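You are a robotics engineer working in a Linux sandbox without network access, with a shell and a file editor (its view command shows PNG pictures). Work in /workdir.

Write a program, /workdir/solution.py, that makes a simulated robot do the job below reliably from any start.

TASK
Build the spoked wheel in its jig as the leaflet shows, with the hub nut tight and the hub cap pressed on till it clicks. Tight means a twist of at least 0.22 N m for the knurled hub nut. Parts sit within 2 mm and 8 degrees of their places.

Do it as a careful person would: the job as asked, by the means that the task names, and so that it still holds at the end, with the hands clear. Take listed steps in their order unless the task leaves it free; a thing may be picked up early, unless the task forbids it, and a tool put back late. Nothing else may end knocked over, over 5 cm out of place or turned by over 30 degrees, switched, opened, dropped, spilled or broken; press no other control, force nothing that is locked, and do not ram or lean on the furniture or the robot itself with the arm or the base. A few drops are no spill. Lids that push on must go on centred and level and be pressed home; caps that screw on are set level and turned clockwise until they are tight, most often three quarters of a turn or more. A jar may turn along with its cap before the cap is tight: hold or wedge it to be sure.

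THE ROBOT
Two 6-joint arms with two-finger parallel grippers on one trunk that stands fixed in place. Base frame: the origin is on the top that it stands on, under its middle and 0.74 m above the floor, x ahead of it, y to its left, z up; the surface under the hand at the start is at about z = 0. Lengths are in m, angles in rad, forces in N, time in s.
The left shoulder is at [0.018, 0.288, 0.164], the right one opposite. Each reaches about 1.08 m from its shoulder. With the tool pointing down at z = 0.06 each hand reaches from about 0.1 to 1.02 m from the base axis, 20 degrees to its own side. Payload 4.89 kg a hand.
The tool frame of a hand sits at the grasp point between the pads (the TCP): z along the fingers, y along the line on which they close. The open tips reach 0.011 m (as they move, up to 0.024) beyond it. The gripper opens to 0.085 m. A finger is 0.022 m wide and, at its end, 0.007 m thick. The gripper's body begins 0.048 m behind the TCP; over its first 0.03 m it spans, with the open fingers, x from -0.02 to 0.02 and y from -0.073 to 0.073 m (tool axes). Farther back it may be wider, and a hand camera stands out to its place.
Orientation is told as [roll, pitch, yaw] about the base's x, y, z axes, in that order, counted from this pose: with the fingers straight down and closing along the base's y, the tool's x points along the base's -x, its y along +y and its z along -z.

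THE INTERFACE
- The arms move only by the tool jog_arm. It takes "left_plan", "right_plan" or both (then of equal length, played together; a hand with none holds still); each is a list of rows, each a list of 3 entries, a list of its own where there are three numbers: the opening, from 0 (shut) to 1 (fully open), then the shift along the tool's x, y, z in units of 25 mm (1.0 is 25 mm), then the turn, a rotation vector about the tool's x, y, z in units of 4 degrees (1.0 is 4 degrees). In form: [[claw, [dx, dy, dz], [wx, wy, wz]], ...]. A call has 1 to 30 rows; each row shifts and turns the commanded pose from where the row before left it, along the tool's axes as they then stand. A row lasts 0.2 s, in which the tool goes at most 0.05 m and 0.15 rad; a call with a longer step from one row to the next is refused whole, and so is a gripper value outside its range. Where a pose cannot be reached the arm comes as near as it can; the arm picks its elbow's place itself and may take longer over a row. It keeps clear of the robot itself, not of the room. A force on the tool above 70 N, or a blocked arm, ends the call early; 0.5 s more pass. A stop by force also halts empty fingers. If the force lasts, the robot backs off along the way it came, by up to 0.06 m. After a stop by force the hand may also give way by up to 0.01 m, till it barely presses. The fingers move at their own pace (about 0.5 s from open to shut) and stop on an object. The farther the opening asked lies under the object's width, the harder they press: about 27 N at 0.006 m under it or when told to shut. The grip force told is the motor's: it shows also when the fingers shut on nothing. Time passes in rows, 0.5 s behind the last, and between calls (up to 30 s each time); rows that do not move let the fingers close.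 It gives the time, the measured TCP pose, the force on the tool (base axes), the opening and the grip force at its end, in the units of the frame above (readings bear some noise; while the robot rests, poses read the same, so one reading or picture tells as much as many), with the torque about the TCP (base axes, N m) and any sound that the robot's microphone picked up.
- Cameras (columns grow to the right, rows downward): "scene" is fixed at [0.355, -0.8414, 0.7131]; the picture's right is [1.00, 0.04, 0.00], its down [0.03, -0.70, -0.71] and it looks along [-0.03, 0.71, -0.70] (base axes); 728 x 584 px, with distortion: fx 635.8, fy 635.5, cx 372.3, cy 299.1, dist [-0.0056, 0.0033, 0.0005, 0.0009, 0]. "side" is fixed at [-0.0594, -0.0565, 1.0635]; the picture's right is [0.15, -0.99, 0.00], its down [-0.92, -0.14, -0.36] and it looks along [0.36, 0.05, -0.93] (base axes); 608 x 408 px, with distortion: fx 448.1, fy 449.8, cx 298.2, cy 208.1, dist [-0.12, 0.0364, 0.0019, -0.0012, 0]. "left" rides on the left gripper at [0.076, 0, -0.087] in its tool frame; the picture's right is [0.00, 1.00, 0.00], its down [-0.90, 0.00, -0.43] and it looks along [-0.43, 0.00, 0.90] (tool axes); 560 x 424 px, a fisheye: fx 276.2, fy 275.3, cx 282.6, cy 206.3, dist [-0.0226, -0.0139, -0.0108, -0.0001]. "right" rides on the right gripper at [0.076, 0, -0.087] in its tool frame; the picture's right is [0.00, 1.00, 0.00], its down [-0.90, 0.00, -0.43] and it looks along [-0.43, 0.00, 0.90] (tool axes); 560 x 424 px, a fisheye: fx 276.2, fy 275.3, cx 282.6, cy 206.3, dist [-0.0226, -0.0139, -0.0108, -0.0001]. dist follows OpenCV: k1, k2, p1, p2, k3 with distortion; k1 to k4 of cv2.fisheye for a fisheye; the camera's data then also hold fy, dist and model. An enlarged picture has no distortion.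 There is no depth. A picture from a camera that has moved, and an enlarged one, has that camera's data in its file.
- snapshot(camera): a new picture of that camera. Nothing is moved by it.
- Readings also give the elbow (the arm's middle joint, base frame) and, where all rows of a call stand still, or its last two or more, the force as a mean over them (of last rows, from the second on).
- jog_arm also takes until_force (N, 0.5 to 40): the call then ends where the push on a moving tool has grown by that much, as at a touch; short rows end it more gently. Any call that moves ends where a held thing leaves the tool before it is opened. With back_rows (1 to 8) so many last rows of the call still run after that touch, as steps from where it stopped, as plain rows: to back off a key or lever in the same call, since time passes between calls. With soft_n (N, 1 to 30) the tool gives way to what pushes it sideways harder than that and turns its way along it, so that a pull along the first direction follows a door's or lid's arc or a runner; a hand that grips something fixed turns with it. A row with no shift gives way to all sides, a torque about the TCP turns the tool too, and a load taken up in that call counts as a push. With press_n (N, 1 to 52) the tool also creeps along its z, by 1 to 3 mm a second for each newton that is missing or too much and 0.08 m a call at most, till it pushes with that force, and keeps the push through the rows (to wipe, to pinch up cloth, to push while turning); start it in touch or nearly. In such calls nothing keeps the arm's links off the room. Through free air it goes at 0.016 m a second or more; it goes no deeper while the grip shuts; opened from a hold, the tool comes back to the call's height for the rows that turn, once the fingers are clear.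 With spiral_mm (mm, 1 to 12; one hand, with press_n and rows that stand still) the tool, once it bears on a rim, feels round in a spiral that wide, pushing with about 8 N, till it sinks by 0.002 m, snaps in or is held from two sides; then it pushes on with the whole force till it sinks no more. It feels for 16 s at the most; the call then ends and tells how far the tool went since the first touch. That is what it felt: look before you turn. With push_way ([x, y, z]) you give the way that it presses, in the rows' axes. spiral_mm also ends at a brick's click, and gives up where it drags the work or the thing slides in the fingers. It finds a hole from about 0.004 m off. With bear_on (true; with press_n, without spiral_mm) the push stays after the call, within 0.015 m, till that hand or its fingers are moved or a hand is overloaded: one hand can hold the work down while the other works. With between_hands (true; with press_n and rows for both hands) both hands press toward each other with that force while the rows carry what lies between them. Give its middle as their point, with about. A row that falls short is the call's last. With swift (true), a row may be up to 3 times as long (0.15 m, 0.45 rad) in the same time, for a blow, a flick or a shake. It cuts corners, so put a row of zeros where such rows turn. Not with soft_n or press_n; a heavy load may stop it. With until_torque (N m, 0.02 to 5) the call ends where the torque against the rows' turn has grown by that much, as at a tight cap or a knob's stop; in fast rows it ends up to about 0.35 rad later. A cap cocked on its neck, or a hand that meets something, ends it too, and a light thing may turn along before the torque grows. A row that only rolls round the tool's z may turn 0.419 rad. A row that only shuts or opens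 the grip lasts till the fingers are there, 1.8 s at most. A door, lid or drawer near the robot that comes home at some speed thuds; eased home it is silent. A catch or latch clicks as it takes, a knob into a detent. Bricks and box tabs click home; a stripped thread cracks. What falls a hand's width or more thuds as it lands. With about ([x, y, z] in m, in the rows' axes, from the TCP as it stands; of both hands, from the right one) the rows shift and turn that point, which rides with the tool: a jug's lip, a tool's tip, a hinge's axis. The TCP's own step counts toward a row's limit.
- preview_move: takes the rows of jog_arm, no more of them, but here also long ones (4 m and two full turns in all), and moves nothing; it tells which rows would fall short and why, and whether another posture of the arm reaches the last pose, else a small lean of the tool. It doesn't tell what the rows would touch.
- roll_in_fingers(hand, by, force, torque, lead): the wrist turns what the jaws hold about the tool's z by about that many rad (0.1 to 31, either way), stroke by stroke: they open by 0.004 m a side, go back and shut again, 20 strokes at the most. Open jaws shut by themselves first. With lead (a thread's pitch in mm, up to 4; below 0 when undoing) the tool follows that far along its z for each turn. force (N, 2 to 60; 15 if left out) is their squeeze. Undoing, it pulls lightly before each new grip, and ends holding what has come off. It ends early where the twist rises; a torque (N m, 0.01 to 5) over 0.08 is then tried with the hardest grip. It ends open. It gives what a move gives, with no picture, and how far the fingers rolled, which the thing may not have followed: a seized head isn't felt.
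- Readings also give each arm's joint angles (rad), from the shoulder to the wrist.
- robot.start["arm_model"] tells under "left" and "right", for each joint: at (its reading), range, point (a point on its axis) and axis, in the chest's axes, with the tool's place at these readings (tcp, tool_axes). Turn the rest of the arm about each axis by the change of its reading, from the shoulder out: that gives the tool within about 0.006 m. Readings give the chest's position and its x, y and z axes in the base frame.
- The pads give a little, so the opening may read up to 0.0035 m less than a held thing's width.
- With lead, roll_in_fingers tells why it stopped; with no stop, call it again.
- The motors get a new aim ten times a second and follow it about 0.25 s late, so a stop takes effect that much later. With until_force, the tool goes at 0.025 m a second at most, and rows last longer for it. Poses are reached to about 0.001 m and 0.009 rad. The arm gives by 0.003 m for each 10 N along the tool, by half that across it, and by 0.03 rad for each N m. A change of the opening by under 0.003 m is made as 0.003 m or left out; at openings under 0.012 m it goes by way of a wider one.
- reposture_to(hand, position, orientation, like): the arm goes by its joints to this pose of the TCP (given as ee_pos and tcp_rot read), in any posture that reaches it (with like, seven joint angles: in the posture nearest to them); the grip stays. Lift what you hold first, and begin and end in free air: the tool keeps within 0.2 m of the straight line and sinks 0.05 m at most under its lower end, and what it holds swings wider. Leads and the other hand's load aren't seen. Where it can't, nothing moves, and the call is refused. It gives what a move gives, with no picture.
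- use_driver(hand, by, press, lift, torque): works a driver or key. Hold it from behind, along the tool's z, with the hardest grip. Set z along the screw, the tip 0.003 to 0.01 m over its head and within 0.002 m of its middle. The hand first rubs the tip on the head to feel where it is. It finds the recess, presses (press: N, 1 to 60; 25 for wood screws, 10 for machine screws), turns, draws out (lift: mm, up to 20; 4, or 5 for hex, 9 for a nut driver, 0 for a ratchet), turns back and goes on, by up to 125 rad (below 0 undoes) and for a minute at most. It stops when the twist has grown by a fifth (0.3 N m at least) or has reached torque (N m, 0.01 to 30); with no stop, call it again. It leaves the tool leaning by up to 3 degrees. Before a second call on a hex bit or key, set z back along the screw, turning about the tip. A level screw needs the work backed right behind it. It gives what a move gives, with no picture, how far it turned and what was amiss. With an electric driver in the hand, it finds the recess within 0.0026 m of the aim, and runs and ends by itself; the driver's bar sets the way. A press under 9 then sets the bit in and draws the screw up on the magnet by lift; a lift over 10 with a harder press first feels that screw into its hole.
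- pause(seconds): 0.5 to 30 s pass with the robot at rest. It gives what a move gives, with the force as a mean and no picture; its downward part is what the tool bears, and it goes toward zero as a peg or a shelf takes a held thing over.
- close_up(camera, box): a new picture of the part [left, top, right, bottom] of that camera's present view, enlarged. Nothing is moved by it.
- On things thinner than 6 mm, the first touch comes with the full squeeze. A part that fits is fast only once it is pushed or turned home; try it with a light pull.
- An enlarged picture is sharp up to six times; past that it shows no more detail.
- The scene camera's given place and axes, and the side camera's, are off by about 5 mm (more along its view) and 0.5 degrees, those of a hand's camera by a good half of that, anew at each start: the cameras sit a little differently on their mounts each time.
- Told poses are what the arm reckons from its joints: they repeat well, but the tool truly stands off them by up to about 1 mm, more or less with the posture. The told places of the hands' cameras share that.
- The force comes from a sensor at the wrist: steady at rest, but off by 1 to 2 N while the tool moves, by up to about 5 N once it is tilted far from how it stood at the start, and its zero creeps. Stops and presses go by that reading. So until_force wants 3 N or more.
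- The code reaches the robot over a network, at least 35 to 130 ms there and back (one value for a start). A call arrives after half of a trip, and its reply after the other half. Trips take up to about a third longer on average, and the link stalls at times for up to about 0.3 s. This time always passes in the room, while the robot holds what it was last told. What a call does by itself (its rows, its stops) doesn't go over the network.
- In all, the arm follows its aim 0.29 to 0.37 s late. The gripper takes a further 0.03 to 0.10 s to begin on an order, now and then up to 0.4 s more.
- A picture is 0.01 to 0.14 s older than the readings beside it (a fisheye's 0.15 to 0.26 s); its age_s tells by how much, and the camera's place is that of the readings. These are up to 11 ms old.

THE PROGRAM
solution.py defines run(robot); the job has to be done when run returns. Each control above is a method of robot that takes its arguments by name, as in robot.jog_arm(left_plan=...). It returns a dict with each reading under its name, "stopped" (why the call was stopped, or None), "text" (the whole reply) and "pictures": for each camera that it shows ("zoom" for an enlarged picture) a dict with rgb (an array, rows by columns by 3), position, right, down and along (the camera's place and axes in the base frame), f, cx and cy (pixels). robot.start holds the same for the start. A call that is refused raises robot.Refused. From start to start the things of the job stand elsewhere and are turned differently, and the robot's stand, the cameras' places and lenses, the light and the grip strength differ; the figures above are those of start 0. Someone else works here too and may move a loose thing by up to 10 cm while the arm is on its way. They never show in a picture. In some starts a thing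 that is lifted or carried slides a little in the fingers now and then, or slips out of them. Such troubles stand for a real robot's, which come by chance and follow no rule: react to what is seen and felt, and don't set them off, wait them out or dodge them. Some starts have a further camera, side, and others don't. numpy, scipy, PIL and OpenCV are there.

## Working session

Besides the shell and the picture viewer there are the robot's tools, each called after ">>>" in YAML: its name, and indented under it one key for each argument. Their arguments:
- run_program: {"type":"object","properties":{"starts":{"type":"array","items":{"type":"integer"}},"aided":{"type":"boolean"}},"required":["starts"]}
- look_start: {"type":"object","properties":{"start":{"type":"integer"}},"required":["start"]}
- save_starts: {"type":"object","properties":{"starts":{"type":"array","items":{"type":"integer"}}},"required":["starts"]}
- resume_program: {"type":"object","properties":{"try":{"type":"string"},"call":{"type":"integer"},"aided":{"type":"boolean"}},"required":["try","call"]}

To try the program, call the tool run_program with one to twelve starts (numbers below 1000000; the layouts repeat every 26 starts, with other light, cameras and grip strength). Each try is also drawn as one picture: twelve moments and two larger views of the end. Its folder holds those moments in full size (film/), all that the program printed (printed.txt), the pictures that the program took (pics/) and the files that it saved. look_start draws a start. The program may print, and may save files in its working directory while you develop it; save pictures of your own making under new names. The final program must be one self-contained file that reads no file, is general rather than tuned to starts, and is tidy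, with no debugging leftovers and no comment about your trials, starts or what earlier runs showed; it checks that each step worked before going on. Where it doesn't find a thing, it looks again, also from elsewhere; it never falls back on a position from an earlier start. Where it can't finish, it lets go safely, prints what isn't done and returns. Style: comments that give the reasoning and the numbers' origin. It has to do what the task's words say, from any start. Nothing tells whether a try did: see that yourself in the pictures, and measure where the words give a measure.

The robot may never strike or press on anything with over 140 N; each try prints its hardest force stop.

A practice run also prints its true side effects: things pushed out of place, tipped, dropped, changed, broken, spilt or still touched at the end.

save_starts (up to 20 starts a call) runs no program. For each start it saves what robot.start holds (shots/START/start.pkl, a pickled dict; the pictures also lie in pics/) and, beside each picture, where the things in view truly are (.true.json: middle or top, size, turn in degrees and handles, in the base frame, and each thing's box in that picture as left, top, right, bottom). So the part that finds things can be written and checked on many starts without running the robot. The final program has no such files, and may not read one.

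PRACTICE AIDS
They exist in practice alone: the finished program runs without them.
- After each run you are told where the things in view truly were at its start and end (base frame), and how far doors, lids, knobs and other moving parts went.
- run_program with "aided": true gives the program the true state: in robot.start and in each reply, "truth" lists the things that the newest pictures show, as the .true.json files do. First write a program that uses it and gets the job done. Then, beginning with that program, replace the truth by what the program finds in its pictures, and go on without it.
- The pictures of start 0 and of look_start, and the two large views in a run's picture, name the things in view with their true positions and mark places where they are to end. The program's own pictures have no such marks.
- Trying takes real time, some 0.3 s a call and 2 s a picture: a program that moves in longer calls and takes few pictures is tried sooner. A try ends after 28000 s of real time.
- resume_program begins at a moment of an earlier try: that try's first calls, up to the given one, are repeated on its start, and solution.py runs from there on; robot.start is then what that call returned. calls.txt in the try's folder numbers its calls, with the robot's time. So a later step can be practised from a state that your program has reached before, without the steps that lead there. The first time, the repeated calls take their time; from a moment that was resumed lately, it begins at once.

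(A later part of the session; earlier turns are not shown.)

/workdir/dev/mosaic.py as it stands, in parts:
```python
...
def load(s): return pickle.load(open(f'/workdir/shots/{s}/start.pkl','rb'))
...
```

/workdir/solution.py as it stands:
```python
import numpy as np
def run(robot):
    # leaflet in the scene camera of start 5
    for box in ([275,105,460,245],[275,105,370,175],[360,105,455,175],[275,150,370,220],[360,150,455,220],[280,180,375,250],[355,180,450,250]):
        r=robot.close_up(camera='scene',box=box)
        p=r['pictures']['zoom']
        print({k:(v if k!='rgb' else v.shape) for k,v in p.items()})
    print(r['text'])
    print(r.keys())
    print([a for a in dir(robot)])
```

View /workdir/runs/004_start24/pics/000_scene.png

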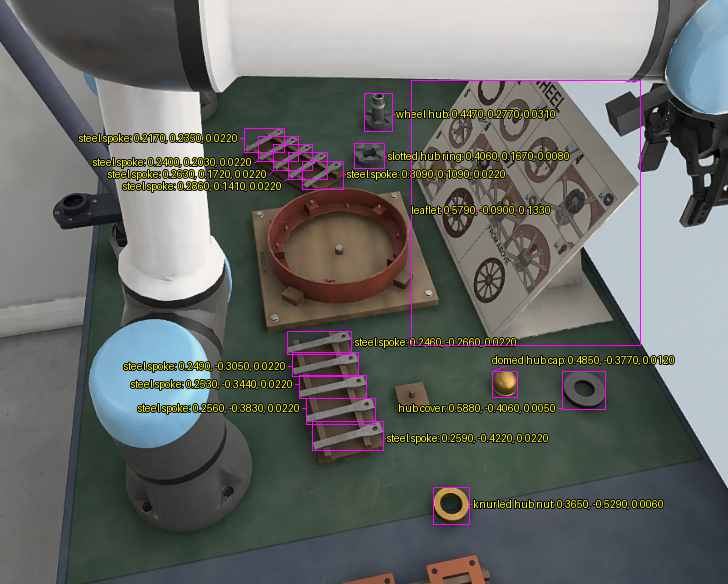

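```bash
cd /workdir; cat > dev/x0.py <<'E'
import numpy as np, cv2, pickle
from scipy.spatial.transform import Rotation as Rot
np.set_printoptions(precision=4,suppress=True,linewidth=200)
R0=np.diag([-1.,1.,-1.])
def Rz(a): return Rot.from_rotvec([0,0,a]).as_matrix()
def Ry(a): return Rot.from_rotvec([0,a,0]).as_matrix()
def down(yaw,pitch=0): return Rz(yaw)@Ry(pitch)@R0
def proj(p,X):
    X=np.atleast_2d(X)-p['position']; x=X@p['right'];y=X@p['down'];z=X@p['along']
    if p.get('model')=='fisheye':
        r=np.hypot(x,y);th=np.arctan2(r,z);k=p['dist']
        d=th*(1+k[0]*th**2+k[1]*th**4+k[2]*th**6+k[3]*th**8)/np.maximum(r,1e-9)
        return np.c_[p['f']*x*d+p['cx'],p['fy']*y*d+p['cy']]
    return np.c_[p['f']*x/z+p['cx'],p.get('fy',p['f'])*y/z+p['cy']]
class X:
    def __init__(s,robot):
        s.r=robot; s.st=dict(robot.start); s.op={h:min(1,s.st[h+'_opening']/0.085) for h in('left','right')}; s.log=[]; s.pic=dict(robot.start.get('pictures',{}))
    def pose(s,h):
        return np.array(s.st[h+'_ee_pos']),Rot.from_euler('xyz',s.st[h+'_tcp_rot']).as_matrix()@R0
    def upd(s,r):
        s.st.update(r); s.pic.update(r.get('pictures',{})); return r
    def rows(s,h,p,R,step=0.04):
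        p0,Ra=s.pose(h); p=np.array(p,float)
        rv=Rot.from_matrix(Ra.T@R).as_rotvec()
        n=int(max(1,np.ceil(np.linalg.norm(p-p0)/step),np.ceil(np.linalg.norm(rv)/0.14)))
        out=[]
        for i in range(n):
            Ri=Ra@Rot.from_rotvec(rv*i/n).as_matrix()
            out.append([s.op[h],(Ri.T@(p-p0)/n/0.025).tolist(),(np.degrees(rv/n)/4).tolist()])
        return out
    def go(s,h,p,R=None,op=None,step=0.04,**kw):
        if R is None: R=s.pose(h)[1]
        if op is not None: s.op[h]=op/0.085
        rows=s.rows(h,p,R,step)
        for i in range(0,len(rows),30):
            r=s.upd(s.r.jog_arm(**{h+'_plan':rows[i:i+30]},**kw))
        pe,Re=s.pose(h)
        print(h,'t',r['t'],'to',np.array(p),'err',(pe-p)*1e3,Rot.from_matrix(Re@R.T).as_rotvec(),'F',r[h+'_contact_force'],'op',r[h+'_opening'],r['stopped'],list(r.get('pictures',{})))
        return r
    def snap(s,h,tag=''):
        r=s.upd(s.r.snapshot(camera=h)); p=r['pictures'][h]
        s.log.append(dict(tag=tag,hand=h,pic=p,pose=s.pose(h) if h in s.op else None,q=s.st.get(h+'_joint angles'),op=s.st.get(h+'_opening'),truth=r.get('truth'))); return p
    def zoom(s,h,Xw,rad,tag='',fresh=True):
        p=s.snap(h,tag+'_full') if fresh else s.pic[h]
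        c=proj(p,Xw)[0]; d=np.linalg.norm(np.array(Xw)-p['position']); hh=max(p['f']*rad/d,p['rgb'].shape[0]/12); w=hh*p['rgb'].shape[1]/p['rgb'].shape[0]
        r=s.r.close_up(camera=h,box=[int(c[0]-w),int(c[1]-hh),int(c[0]+w),int(c[1]+hh)]); z=r['pictures']['zoom']
        s.log.append(dict(tag=tag,hand=h,pic=z,pose=s.pose(h) if h in s.op else None,q=s.st.get(h+'_joint angles'),op=s.st.get(h+'_opening'),truth=r.get('truth'))); return z
    def save(s): pickle.dump(s.log,open('log.pkl','wb'))
E
cat dev/x0.py - > solution.py <<'E'
def run(robot):
    x=X(robot)
    try:
        r=x.go('left',[0.40,0.25,0.33],down(0)); print(r['text'])
        x.snap('left','survey')
        def look(h,c,rad,tag,yaw=0,pitch=0,dist=0.07):
            R=down(yaw,pitch)
            x.go(h,np.array(c)-R[:,2]*dist,R)
            z=x.zoom(h,c,rad,tag); print({k:v for k,v in z.items() if k!='rgb'},z['rgb'].shape)
        look('left',[0.329,0.382,0.03],0.045,'hub',0,0,0.08)
        look('left',[0.329,0.382,0.03],0.045,'hub',0,0.44,0.09)
        look('left',[0.329,0.382,0.03],0.045,'hub',1.57,-0.6,0.1)
        x.go('left',[0.35,0.25,0.2],down(0))
        look('left',[0.366,0.214,0.008],0.035,'ring',0,0)
        look('left',[0.366,0.214,0.008],0.035,'ring',0,0.44)
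        x.go('left',[0.25,0.23,0.2],down(0))
        look('left',[0.198,0.233,0.022],0.05,'spoke',-0.28,0)
        x.go('left',[0.28,0.0,0.2],down(0))
        look('left',[0.28,-0.03,0.02],0.13,'jig',0,0,0.13)
        look('left',[0.28,-0.03,0.02],0.03,'pin',0,0,0.07)
        for a in range(4):
            x.zoom('left',[0.28+0.09*np.cos(a*np.pi/2),-0.03+0.09*np.sin(a*np.pi/2),0.03],0.05,'rim',fresh=False)
        x.go('left',[0.35,0.25,0.3],down(0))
        x.go('right',[0.40,-0.3,0.33],down(0))
        x.snap('right','survey')
        look('right',[0.361,-0.245,0.005],0.035,'cover')
        look('right',[0.445,-0.322,0.006],0.03,'nut')
        look('right',[0.387,-0.395,0.012],0.03,'cap')
        x.go('right',[0.25,-0.2,0.2],down(0))
        for tgt,yaw in (([0.046,-0.154,0.03],0),([0.046,-0.154,0.03],1.57),([0.046,-0.154,0.03],3.0),([0.071,-0.286,0.02],0),([-0.01,-0.202,0.02],1.57),([0.162,-0.256,0.02],0),([0.198,-0.4,0.02],0)):
            r=robot.preview_move(right_plan=x.rows('right',tgt,down(yaw))[:30]); print(tgt,yaw,r)
    finally: x.save()
E
```

```text
(no output)
```

>>> run_program:
  starts: [5]

```text
start 5: the program crashed; ended at 23 s after 32 calls; force stops 0; side effects: none; picture: runs/006_start5/film.png
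truly, at the start (base frame, m): wheel hub middle [0.329, 0.382, 0.031], turned 158.0 degrees; slotted hub ring middle [0.366, 0.214, 0.008], turned -32.0 degrees; hub cover middle [0.361, -0.245, 0.005], turned 25.0 degrees; steel spoke middle [0.22, 0.308, 0.022], turned -18.0 degrees; steel spoke middle [0.209, 0.271, 0.022], turned -17.0 degrees; steel spoke middle [0.198, 0.233, 0.022], turned -16.0 degrees; steel spoke middle [0.187, 0.196, 0.022], turned -15.0 degrees; steel spoke middle [0.176, 0.158, 0.022], turned -16.0 degrees; steel spoke middle [0.206, -0.219, 0.022], turned 1.0 degrees; steel spoke middle [0.206, -0.258, 0.022], turned 0.0 degrees; steel spoke middle [0.206, -0.297, 0.022], turned -1.0 degrees; steel spoke middle [0.206, -0.336, 0.022], turned 0.0 degrees; steel spoke middle [0.206, -0.375, 0.022], turned 1.0 degrees; flanged axle bush middle [0.046, -0.154, 0.018], turned 114.0 degrees; knurled hub nut middle [0.445, -0.322, 0.006], turned 170.0 degrees; domed hub cap middle [0.387, -0.395, 0.012], turned -153.0 degrees
truly, at the end (base frame, m): wheel hub middle [0.329, 0.382, 0.031], turned 158.0 degrees; slotted hub ring middle [0.366, 0.214, 0.008], turned -32.0 degrees; hub cover middle [0.361, -0.245, 0.005], turned 25.0 degrees; steel spoke middle [0.22, 0.308, 0.022], turned -18.0 degrees; steel spoke middle [0.209, 0.271, 0.022], turned -17.0 degrees; steel spoke middle [0.198, 0.233, 0.022], turned -16.0 degrees; steel spoke middle [0.187, 0.196, 0.022], turned -15.0 degrees; steel spoke middle [0.176, 0.158, 0.022], turned -16.0 degrees; steel spoke middle [0.206, -0.219, 0.022], turned 1.0 degrees; steel spoke middle [0.206, -0.258, 0.022], turned 0.0 degrees; steel spoke middle [0.206, -0.297, 0.022], turned -1.0 degrees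; steel spoke middle [0.206, -0.336, 0.022], turned 0.0 degrees; steel spoke middle [0.206, -0.375, 0.022], turned 1.0 degrees; flanged axle bush middle [0.046, -0.154, 0.018], turned 114.0 degrees; knurled hub nut middle [0.445, -0.322, 0.006], turned 170.0 degrees; domed hub cap middle [0.387, -0.395, 0.012], turned -153.0 degrees
.    -0.005 -0.007] F [-1.1, -0.1, -1.8] op 0.0852 None []
{'position': array([0.3634, 0.2137, 0.1813]), 'right': array([ 0.0068,  1.    , -0.0006]), 'down': array([ 0.9999, -0.0068,  0.0119]), 'along': array([ 0.0119, -0.0007, -0.9999]), 'f': 1009.6, 'cx': 280.1, 'cy': 279.0, 'age_s': 0.19} (560, 560, 3)
left t 16.8 to [0.25 0.23 0.2 ] err [ 0.2 -0.5 -0.6] [0.    0.    0.001] F [0.5, -0.3, -0.1] op 0.0852 None []
left t 18.1 to [0.198 0.233 0.092] err [ 0.3 -0.5  0.4] [-0.0019  0.0006  0.002 ] F [0.9, 0.3, 0.7] op 0.0852 None []
{'position': array([0.1257, 0.2534, 0.1787]), 'right': array([ 0.2733,  0.962 , -0.0017]), 'down': array([ 0.8678, -0.2458,  0.4319]), 'along': array([ 0.4151, -0.1195, -0.9019]), 'f': 674.5, 'cx': 278.6, 'cy': 282.1, 'age_s': 0.21} (560, 560, 3)
left t 20.3 to [0.28 0.   0.2 ] err [-0.1  0.1 -0.6] [0.005 0.    0.001] F [0.4, 0.7, -0.2] op 0.0852 None []
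left t 21.4 to [ 0.28 -0.03  0.15] err [0.2 0.1 0.3] [-0.004 -0.     0.002] F [0.5, 0.2, 0.0] op 0.0852 None []
{'position': array([ 0.2048, -0.0297,  0.2362]), 'right': array([-0.0011,  1.    , -0.0056]), 'down': array([0.9022, 0.0034, 0.4313]), 'along': array([ 0.4313, -0.0045, -0.9022]), 'f': 201.0, 'cx': 278.6, 'cy': 340.7, 'age_s': 0.205} (560, 560, 3)
left t 22.6 to [ 0.28 -0.03  0.09] err [0.6 0.3 0.3] [-0.     0.004  0.002] F [0.3, 0.5, 0.1] op 0.0852 None []
{'position': array([ 0.2054, -0.0298,  0.1768]), 'right': array([-0.0014,  1.    , -0.0028]), 'down': array([0.9036, 0.0024, 0.4284]), 'along': array([ 0.4284, -0.002 , -0.9036]), 'f': 1191.5, 'cx': 282.8, 'cy': 278.9, 'age_s': 0.21} (560, 560, 3)
Traceback (most recent call last):
  File "solution.py", line 70, in run
    x.zoom('left',[0.28+0.09*np.cos(a*np.pi/2),-0.03+0.09*np.sin(a*np.pi/2),0.03],0.05,'rim',fresh=False)
    ~~~~~~^^^^^^^^^^^^^^^^^^^^^^^^^^^^^^^^^^^^^^^^^^^^^^^^^^^^^^^^^^^^^^^^^^^^^^^^^^^^^^^^^^^^^^^^^^^^^^^
  File "solution.py", line 46, in zoom
    r=s.r.close_up(camera=h,box=[int(c[0]-w),int(c[1]-hh),int(c[0]+w),int(c[1]+hh)]); z=r['pictures']['zoom']
Refused: -36 is not a number from 0 to 424
```

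```bash
cd /workdir; ls runs; cut -c1-900 $(ls -d runs/*|tail -1)/printed.txt | head -60
```

```text
003_start5
004_start24
006_start5
left t 1.5 to [0.4  0.25 0.33] err [ 0.4 -0.4  0.4] [ 0.    -0.001  0.   ] F [1.2, 0.1, -0.2] op 0.0852 None []
t: 1.5
left_ee_pos: [0.4004, 0.2496, 0.3304]
left_tcp_rot: [0.0, -0.001, 0.0]
left_contact_force: [1.2, 0.1, -0.2]
left_wrist_torque: [0.01, 0.18, 0.01]
left_opening: 0.0852
left_gripper_force: 0.1
left_joint angles: [0.103, -0.326, 0.0, 1.883, 1.559, 1.571, 0.105]
left_elbow: [-0.0758, 0.427, 0.567]
right_ee_pos: [0.5878, -0.2485, 0.3459]
right_tcp_rot: [0.0, 0.0, -0.002]
right_contact_force: [-0.1, 0.1, -0.1]
right_wrist_torque: [-0.01, 0.0, 0.0]
right_opening: 0.0852
right_gripper_force: 0.1
right_joint angles: [0.07, 0.11, 0.0, 1.457, 1.566, 1.571, 0.072]
right_elbow: [0.106, -0.41, 0.5863]
left joints allow a turn about the tool's z of: [3.142, -2.967]
chest position: [0.0001, 0.0, 0.1641]
chest axes: [[1.0, 0.0001, 0.0], [-0.0001, 1.0, 0.0], [0.0, 0.0, 1.0]]
head pan, tilt: [-0.005, 1.187]
left t 3.7 to [0.329 0.382 0.11 ] err [-0.7  0.2 -0.6] [-0.002  0.002  0.   ] F [0.9, 0.1, 0.4] op 0.0852 None []
{'position': array([0.253 , 0.3823, 0.1956]), 'right': array([ 0.0003,  1.    , -0.0023]), 'down': array([0.9026, 0.0007, 0.4306]), 'along': array([ 0.4306, -0.0023, -0.9026]), 'f': 799.4, 'cx': 280.2, 'cy': 293.6, 'age_s': 0.186} (560, 560, 3)
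left t 5.3 to [0.3673 0.382  0.1114] err [0.5654 0.3    0.0724] [ 0.0063  0.002  -0.001 ] F [-0.7, -0.3, -1.3] op 0.0852 None []
{'position': array([0.3365, 0.3814, 0.2213]), 'right': array([0.001 , 1.    , 0.0046]), 'down': array([ 1.   , -0.001,  0.004]), 'along': array([ 0.0041,  0.0046, -1.    ]), 'f': 846.7, 'cx': 283.6, 'cy': 321.6, 'age_s': 0.213} (560, 560, 3)
left t 8.7 to [0.329  0.3255 0.1125] err [-0.055  -0.8358 -0.3336] [-0.003  -0.0041 -0.0018] F [1.4, 0.0, 2.5] op 0.0852 None []
{'position': array([0.3291, 0.2128, 0.1406]), 'right': array([-1.    ,  0.0034, -0.005 ]), 'down': array([-0.0026,  0.5064,  0.8623]), 'along': array([ 0.0055,  0.8623, -0.5064]), 'f': 899.1, 'cx': 274.7, 'cy': 329.4, 'age_s': 0.198} (560, 560, 3)
left t 11.9 to [0.35 0.25 0.2 ] err [ 0.  -0.1  0.3] [-0.002  0.002  0.002] F [0.5, 0.5, 0.6] op 0.0852 None []
left t 13.4 to [0.366 0.214 0.078] err [0.3 1.1 0.1] [0.003 0.002 0.003] F [0.6, 0.2, 0.8] op 0.0852 None []
{'position': array([0.2907, 0.2145, 0.1642]), 'right': array([-0.0034,  1.    ,  0.0014]), 'down': array([0.9026, 0.0025, 0.4304]), 'along': array([ 0.4304,  0.0027, -0.9026]), 'f': 1009.6, 'cx': 288.2, 'cy': 279.0, 'age_s': 0.187} (560, 560, 3)
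left t 15.0 to [0.3958 0.214  0.0713] err [-0.3158 -0.4     0.0674] [-0.    -0.005 -0.007] F [-1.1, -0.1, -1.8] op 0.0852 None []
{'position': array([0.3634, 0.2137, 0.1813]), 'right': array([ 0.0068,  1.    , -0.0006]), 'down': array([ 0.9999, -0.0068,  0.0119]), 'along': array([ 0.0119, -0.0007, -0.9999]), 'f': 1009.6, 'cx': 280.1, 'cy': 279.0, 'age_s': 0.19} (560, 560, 3)
left t 16.8 to [0.25 0.23 0.2 ] err [ 0.2 -0.5 -0.6] [0.    0.    0.001] F [0.5, -0.3, -0.1] op 0.0852 None []
left t 18.1 to [0.198 0.233 0.092] err [ 0.3 -0.5  0.4] [-0.0019  0.0006  0.002 ] F [0.9, 0.3, 0.7] op 0.0852 None []
{'position': array([0.1257, 0.2534, 0.1787]), 'right': array([ 0.2733,  0.962 , -0.0017]), 'down': array([ 0.8678, -0.2458,  0.4319]), 'along': array([ 0.4151, -0.1195, -0.9019]), 'f': 674.5, 'cx': 278.6, 'cy': 282.1, 'age_s': 0.21} (560, 560, 3)
left t 20.3 to [0.28 0.   0.2 ] err [-0.1  0.1 -0.6] [0.005 0.    0.001] F [0.4, 0.7, -0.2] op 0.0852 None []
left t 21.4 to [ 0.28 -0.03  0.15] err [0.2 0.1 0.3] [-0.004 -0.     0.002] F [0.5, 0.2, 0.0] op 0.0852 None []
{'position': array([ 0.2048, -0.0297,  0.2362]), 'right': array([-0.0011,  1.    , -0.0056]), 'down': array([0.9022, 0.0034, 0.4313]), 'along': array([ 0.4313, -0.0045, -0.9022]), 'f': 201.0, 'cx': 278.6, 'cy': 340.7, 'age_s': 0.205} (560, 560, 3)
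left t 22.6 to [ 0.28 -0.03  0.09] err [0.6 0.3 0.3] [-0.     0.004  0.002] F [0.3, 0.5, 0.1] op 0.0852 None []
{'position': array([ 0.2054, -0.0298,  0.1768]), 'right': array([-0.0014,  1.    , -0.0028]), 'down': array([0.9036, 0.0024, 0.4284]), 'along': array([ 0.4284, -0.002 , -0.9036]), 'f': 1191.5, 'cx': 282.8, 'cy': 278.9, 'age_s': 0.21} (560, 560, 3)
Traceback (most recent call last):
  File "solution.py", line 70, in run
    x.zoom('left',[0.28+0.09*np.cos(a*np.pi/2),-0.03+0.09*np.sin(a*np.pi/2),0.03],0.05,'rim',fresh=False)
    ~~~~~~^^^^^^^^^^^^^^^^^^^^^^^^^^^^^^^^^^^^^^^^^^^^^^^^^^^^^^^^^^^^^^^^^^^^^^^^^^^^^^^^^^^^^^^^^^^^^^^
  File "solution.py", line 46, in zoom
    r=s.r.close_up(camera=h,box=[int(c[0]-w),int(c[1]-hh),int(c[0]+w),int(c[1]+hh)]); z=r['pictures']['zoom']
Refused: -36 is not a number from 0 to 424
```

```bash
cd /workdir; cat > dev/sheet.py <<'E'
import sys,pickle,cv2,numpy as np,glob,re
run=sorted(glob.glob('/workdir/runs/*'))[-1] if sys.argv[1]=='-' else glob.glob('/workdir/runs/'+sys.argv[1]+'*')[0]
L=pickle.load(open(run+'/log.pkl','rb'))
pat=sys.argv[2]; cols=int(sys.argv[3]) if len(sys.argv)>3 else 3; S=int(sys.argv[4]) if len(sys.argv)>4 else 560
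I=[]
for i,e in enumerate(L):
    if re.fullmatch(pat,e['tag']) or str(i) in pat.split(','):
        im=e['pic']['rgb'][:,:,::-1]; k=S/max(im.shape[:2]); im=cv2.resize(im,None,fx=k,fy=k,interpolation=cv2.INTER_AREA if k<1 else cv2.INTER_CUBIC)
        t=np.zeros((S,S,3),np.uint8); t[:im.shape[0],:im.shape[1]]=im[:S,:S]
        cv2.putText(t,f"{i} {e['tag']}",(4,18),0,0.6,(0,255,255),1); I.append(t)
while len(I)%cols: I.append(np.zeros((S,S,3),np.uint8))
cv2.imwrite('/workdir/view/s.jpg',np.vstack([np.hstack(I[i:i+cols]) for i in range(0,len(I),cols)]),[1,92])
E
python3 dev/sheet.py - 'hub|ring|spoke'
```

```text
(no output)
```

View /workdir/view/s.jpg

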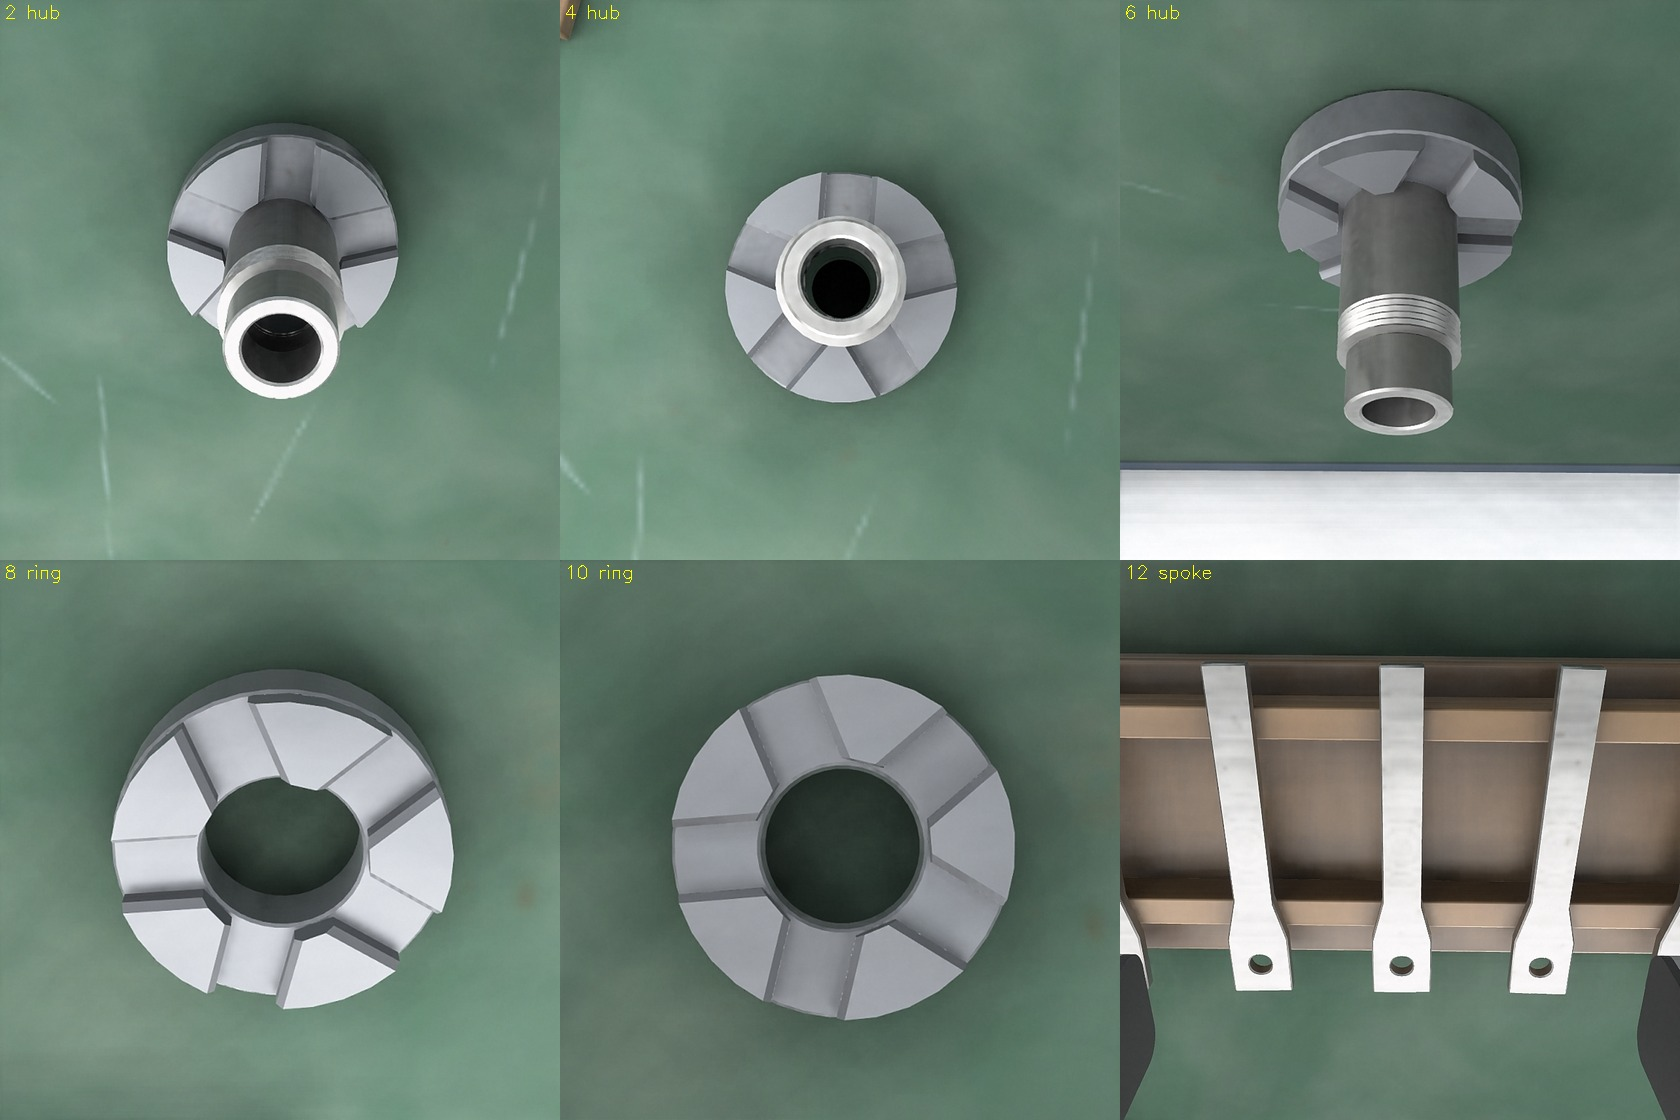

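```bash
cd /workdir; python3 - <<'E'
s=open('dev/x0.py').read()
s=s.replace("hh=max(p['f']*rad/d,p['rgb'].shape[0]/12); w=hh*p['rgb'].shape[1]/p['rgb'].shape[0]","hh=p['f']*rad/d; w=hh; H,W=p['rgb'].shape[:2]")
s=s.replace("box=[int(c[0]-w),int(c[1]-hh),int(c[0]+w),int(c[1]+hh)]","box=[int(max(0,c[0]-w)),int(max(0,c[1]-hh)),int(min(W,c[0]+w)),int(min(H,c[1]+hh))]")
open('dev/x0.py','w').write(s)
E
cat dev/x0.py - > solution.py <<'E'
def run(robot):
    x=X(robot)
    try:
        r=x.go('left',[0.35,0.2,0.33],down(0))
        x.snap('left','survey')
        def look(h,c,rad,tag,yaw=0,pitch=0,dist=0.07):
            R=down(yaw,pitch)
            x.go(h,np.array(c)-R[:,2]*dist,R)
            z=x.zoom(h,c,rad,tag)
        x.go('left',[0.28,0.0,0.25],down(0))
        J=np.array([0.265,-0.035,0.02])
        for yaw in (0,-1.2,-2.4,1.2):
            look('left',J,0.13,'jig',yaw,0,0.13)
            look('left',J,0.02,'pin',yaw,0,0.06)
            for a in (-1.1,-0.3,0.5):
                x.zoom('left',J+[0.095*np.cos(yaw+a),0.095*np.sin(yaw+a),0.015],0.04,'rim',fresh=False)
        x.go('left',[0.28,0.0,0.25],down(0))
        x.go('left',[0.35,0.25,0.3],down(0))
        x.go('right',[0.40,-0.3,0.33],down(0))
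        x.snap('right','survey')
        for c,rad,tag in (([0.361,-0.245,0.005],0.035,'cover'),([0.445,-0.322,0.006],0.03,'nut'),([0.387,-0.395,0.012],0.025,'cap'),([0.31,-0.315,0.012],0.04,'peg')):
            look('right',c,rad,tag)
            look('right',c,rad,tag,0,0.44)
            look('right',c,rad,tag,0,-0.55,0.09)
        x.go('right',[0.25,-0.2,0.2],down(0))
        for tgt,yaw in (([0.046,-0.154,0.03],0),([0.046,-0.154,0.03],1.57),([0.046,-0.154,0.03],3.0),([0.071,-0.286,0.02],0),([-0.01,-0.202,0.02],1.57),([0.162,-0.256,0.02],0),([0.198,-0.4,0.02],0)):
            r=robot.preview_move(right_plan=x.rows('right',tgt,down(yaw))[:30]); print(tgt,yaw,r)
    except Exception as e:
        import traceback; print(traceback.format_exc())
    finally: x.save()
E
```

```text
(no output)
```

>>> run_program:
  starts: [5]

```text
start 5: the program ran to its end; ended at 47 s after 87 calls; force stops 0; side effects: none; picture: runs/007_start5/film.png
truly, at the start (base frame, m): wheel hub middle [0.329, 0.382, 0.031], turned 158.0 degrees; slotted hub ring middle [0.366, 0.214, 0.008], turned -32.0 degrees; hub cover middle [0.361, -0.245, 0.005], turned 25.0 degrees; steel spoke middle [0.22, 0.308, 0.022], turned -18.0 degrees; steel spoke middle [0.209, 0.271, 0.022], turned -17.0 degrees; steel spoke middle [0.198, 0.233, 0.022], turned -16.0 degrees; steel spoke middle [0.187, 0.196, 0.022], turned -15.0 degrees; steel spoke middle [0.176, 0.158, 0.022], turned -16.0 degrees; steel spoke middle [0.206, -0.219, 0.022], turned 1.0 degrees; steel spoke middle [0.206, -0.258, 0.022], turned 0.0 degrees; steel spoke middle [0.206, -0.297, 0.022], turned -1.0 degrees; steel spoke middle [0.206, -0.336, 0.022], turned 0.0 degrees; steel spoke middle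 [0.206, -0.375, 0.022], turned 1.0 degrees; flanged axle bush middle [0.046, -0.154, 0.018], turned 114.0 degrees; knurled hub nut middle [0.445, -0.322, 0.006], turned 170.0 degrees; domed hub cap middle [0.387, -0.395, 0.012], turned -153.0 degrees
truly, at the end (base frame, m): wheel hub middle [0.329, 0.382, 0.031], turned 158.0 degrees; slotted hub ring middle [0.366, 0.214, 0.008], turned -32.0 degrees; hub cover middle [0.361, -0.245, 0.005], turned 25.0 degrees; steel spoke middle [0.22, 0.308, 0.022], turned -18.0 degrees; steel spoke middle [0.209, 0.271, 0.022], turned -17.0 degrees; steel spoke middle [0.198, 0.233, 0.022], turned -16.0 degrees; steel spoke middle [0.187, 0.196, 0.022], turned -15.0 degrees; steel spoke middle [0.176, 0.158, 0.022], turned -16.0 degrees; steel spoke middle [0.206, -0.219, 0.022], turned 1.0 degrees; steel spoke middle [0.206, -0.258, 0.022], turned 0.0 degrees; steel spoke middle [0.206, -0.297, 0.022], turned -1.0 degrees; steel spoke middle [0.206, -0.336, 0.022], turned 0.0 degrees; steel spoke middle [0.206, -0.375, 0.022], turned 1.0 degrees; flanged axle bush middle [0.046, -0.154, 0.018], turned 114.0 degrees; knurled hub nut middle [0.445, -0.322, 0.006], turned 170.0 degrees; domed hub cap middle [0.387, -0.395, 0.012], turned -153.0 degrees
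.1] op 0.0852 None []
[0.046, -0.154, 0.03] 0 {'stopped': None, 'text': 'every row is in reach', 'every row is in reach': '', 'pictures': {}}
[0.046, -0.154, 0.03] 1.57 {'stopped': None, 'text': 'every row is in reach', 'every row is in reach': '', 'pictures': {}}
[0.046, -0.154, 0.03] 3.0 {'stopped': None, 'text': 'every row is in reach', 'every row is in reach': '', 'pictures': {}}
[0.071, -0.286, 0.02] 0 {'stopped': None, 'text': "right hand would fall short: row 4, 5, 6, 7 (row 4: the arm would meet the robot's body; short by 0.032 m and 0.0 rad; no clear posture reaches the last pose from here)", 'right hand would fall short': "row 4, 5, 6, 7 (row 4: the arm would meet the robot's body; short by 0.032 m and 0.0 rad; no clear posture reaches the last pose from here)", 'pictures': {}}
[-0.01, -0.202, 0.02] 1.57 {'stopped': None, 'text': "right hand would fall short: row 8, 9, 10, 11 (row 8: the arm would meet the robot's body; short by 0.026 m and 0.14 rad; no clear posture reaches the last pose from here; it does with the tool turned by [-0.192, -0.192, 0.0] rad about the base axes)", 'right hand would fall short': "row 8, 9, 10, 11 (row 8: the arm would meet the robot's body; short by 0.026 m and 0.14 rad; no clear posture reaches the last pose from here; it does with the tool turned by [-0.192, -0.192, 0.0] rad about the base axes)", 'pictures': {}}
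[0.162, -0.256, 0.02] 0 {'stopped': None, 'text': "right hand would fall short: row 5, 6 (row 5: the arm would meet the robot's body; short by 0.035 m and 0.0 rad; no clear posture reaches the last pose from here; it does with the tool turned by [-0.192, 0.192, 0.0] rad about the base axes)", 'right hand would fall short': "row 5, 6 (row 5: the arm would meet the robot's body; short by 0.035 m and 0.0 rad; no clear posture reaches the last pose from here; it does with the tool turned by [-0.192, 0.192, 0.0] rad about the base axes)", 'pictures': {}}
[0.198, -0.4, 0.02] 0 {'stopped': None, 'text': "right hand would fall short: row 4, 5, 6, 7 (row 4: the arm would meet the robot's body; short by 0.035 m and 0.0 rad; no clear posture reaches the last pose from here; it does with the tool turned by [-0.367, 0.367, 0.0] rad about the base axes)", 'right hand would fall short': "row 4, 5, 6, 7 (row 4: the arm would meet the robot's body; short by 0.035 m and 0.0 rad; no clear posture reaches the last pose from here; it does with the tool turned by [-0.367, 0.367, 0.0] rad about the base axes)", 'pictures': {}}
```

```bash
cd /workdir; tail -8 $(ls -d runs/*|tail -1)/printed.txt | cut -c1-700;  python3 dev/sheet.py - '2,4,5,6,7,9'
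```

```text
right t 46.4 to [ 0.25 -0.2   0.2 ] err [-0.1 -0.1 -0.3] [-0.002 -0.006 -0.002] F [-0.5, -0.2, 0.1] op 0.0852 None []
[0.046, -0.154, 0.03] 0 {'stopped': None, 'text': 'every row is in reach', 'every row is in reach': '', 'pictures': {}}
[0.046, -0.154, 0.03] 1.57 {'stopped': None, 'text': 'every row is in reach', 'every row is in reach': '', 'pictures': {}}
[0.046, -0.154, 0.03] 3.0 {'stopped': None, 'text': 'every row is in reach', 'every row is in reach': '', 'pictures': {}}
[0.071, -0.286, 0.02] 0 {'stopped': None, 'text': "right hand would fall short: row 4, 5, 6, 7 (row 4: the arm would meet the robot's body; short by 0.032 m and 0.0 rad; no clear posture reaches the last pose from here)", 'right hand would fall short': "row 4, 5, 6, 7 (row 4: the arm would meet the robot's body; short by 0.032 m and 0.0 rad; no clear posture reaches the last pose from here)", 'pictures': {}}
[-0.01, -0.202, 0.02] 1.57 {'stopped': None, 'text': "right hand would fall short: row 8, 9, 10, 11 (row 8: the arm would meet the robot's body; short by 0.026 m and 0.14 rad; no clear posture reaches the last pose from here; it does with the tool turned by [-0.192, -0.192, 0.0] rad about the base axes)", 'right hand would fall short': "row 8, 9, 10, 11 (row 8: the arm would meet the robot's body; short by 0.026 m and 0.14 rad; no clear posture reaches the last pose from here; it does with the tool turned by [-0.192, -0.192, 0.0] rad about the base axes)", 'pictures': {}}
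[0.162, -0.256, 0.02] 0 {'stopped': None, 'text': "right hand would fall short: row 5, 6 (row 5: the arm would meet the robot's body; short by 0.035 m and 0.0 rad; no clear posture reaches the last pose from here; it does with the tool turned by [-0.192, 0.192, 0.0] rad about the base axes)", 'right hand would fall short': "row 5, 6 (row 5: the arm would meet the robot's body; short by 0.035 m and 0.0 rad; no clear posture reaches the last pose from here; it does with the tool turned by [-0.192, 0.192, 0.0] rad about the base axes)", 'pictures': {}}
[0.198, -0.4, 0.02] 0 {'stopped': None, 'text': "right hand would fall short: row 4, 5, 6, 7 (row 4: the arm would meet the robot's body; short by 0.035 m and 0.0 rad; no clear posture reaches the last pose from here; it does with the tool turned by [-0.367, 0.367, 0.0] rad about the base axes)", 'right hand would fall short': "row 4, 5, 6, 7 (row 4: the arm would meet the robot's body; short by 0.035 m and 0.0 rad; no clear posture reaches the last pose from here; it does with the tool turned by [-0.367, 0.367, 0.0] rad about the base axes)", 'pictures': {}}
```

View /workdir/view/s.jpg

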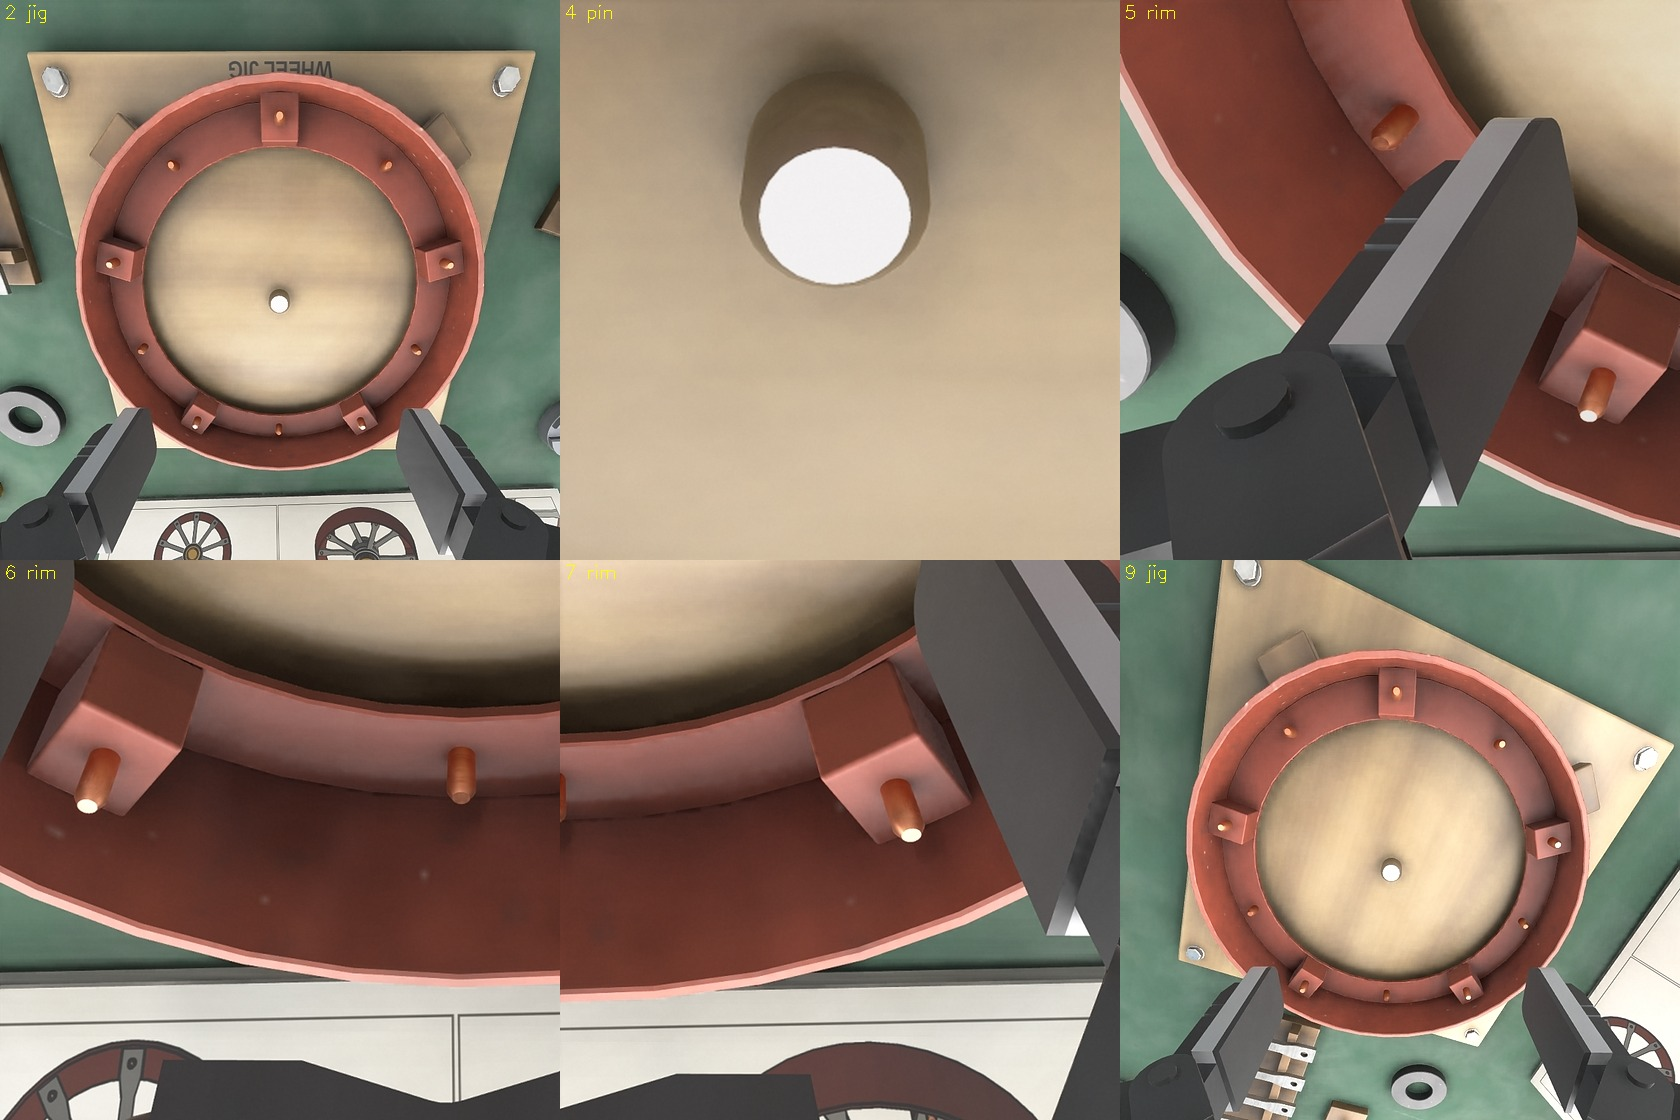

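```bash
cd /workdir; python3 dev/sheet.py - 'cover|nut|cap|peg' 4 420; cp view/s.jpg view/a.jpg; python3 dev/sheet.py - 'survey' 2 800
```

```text
(no output)
```

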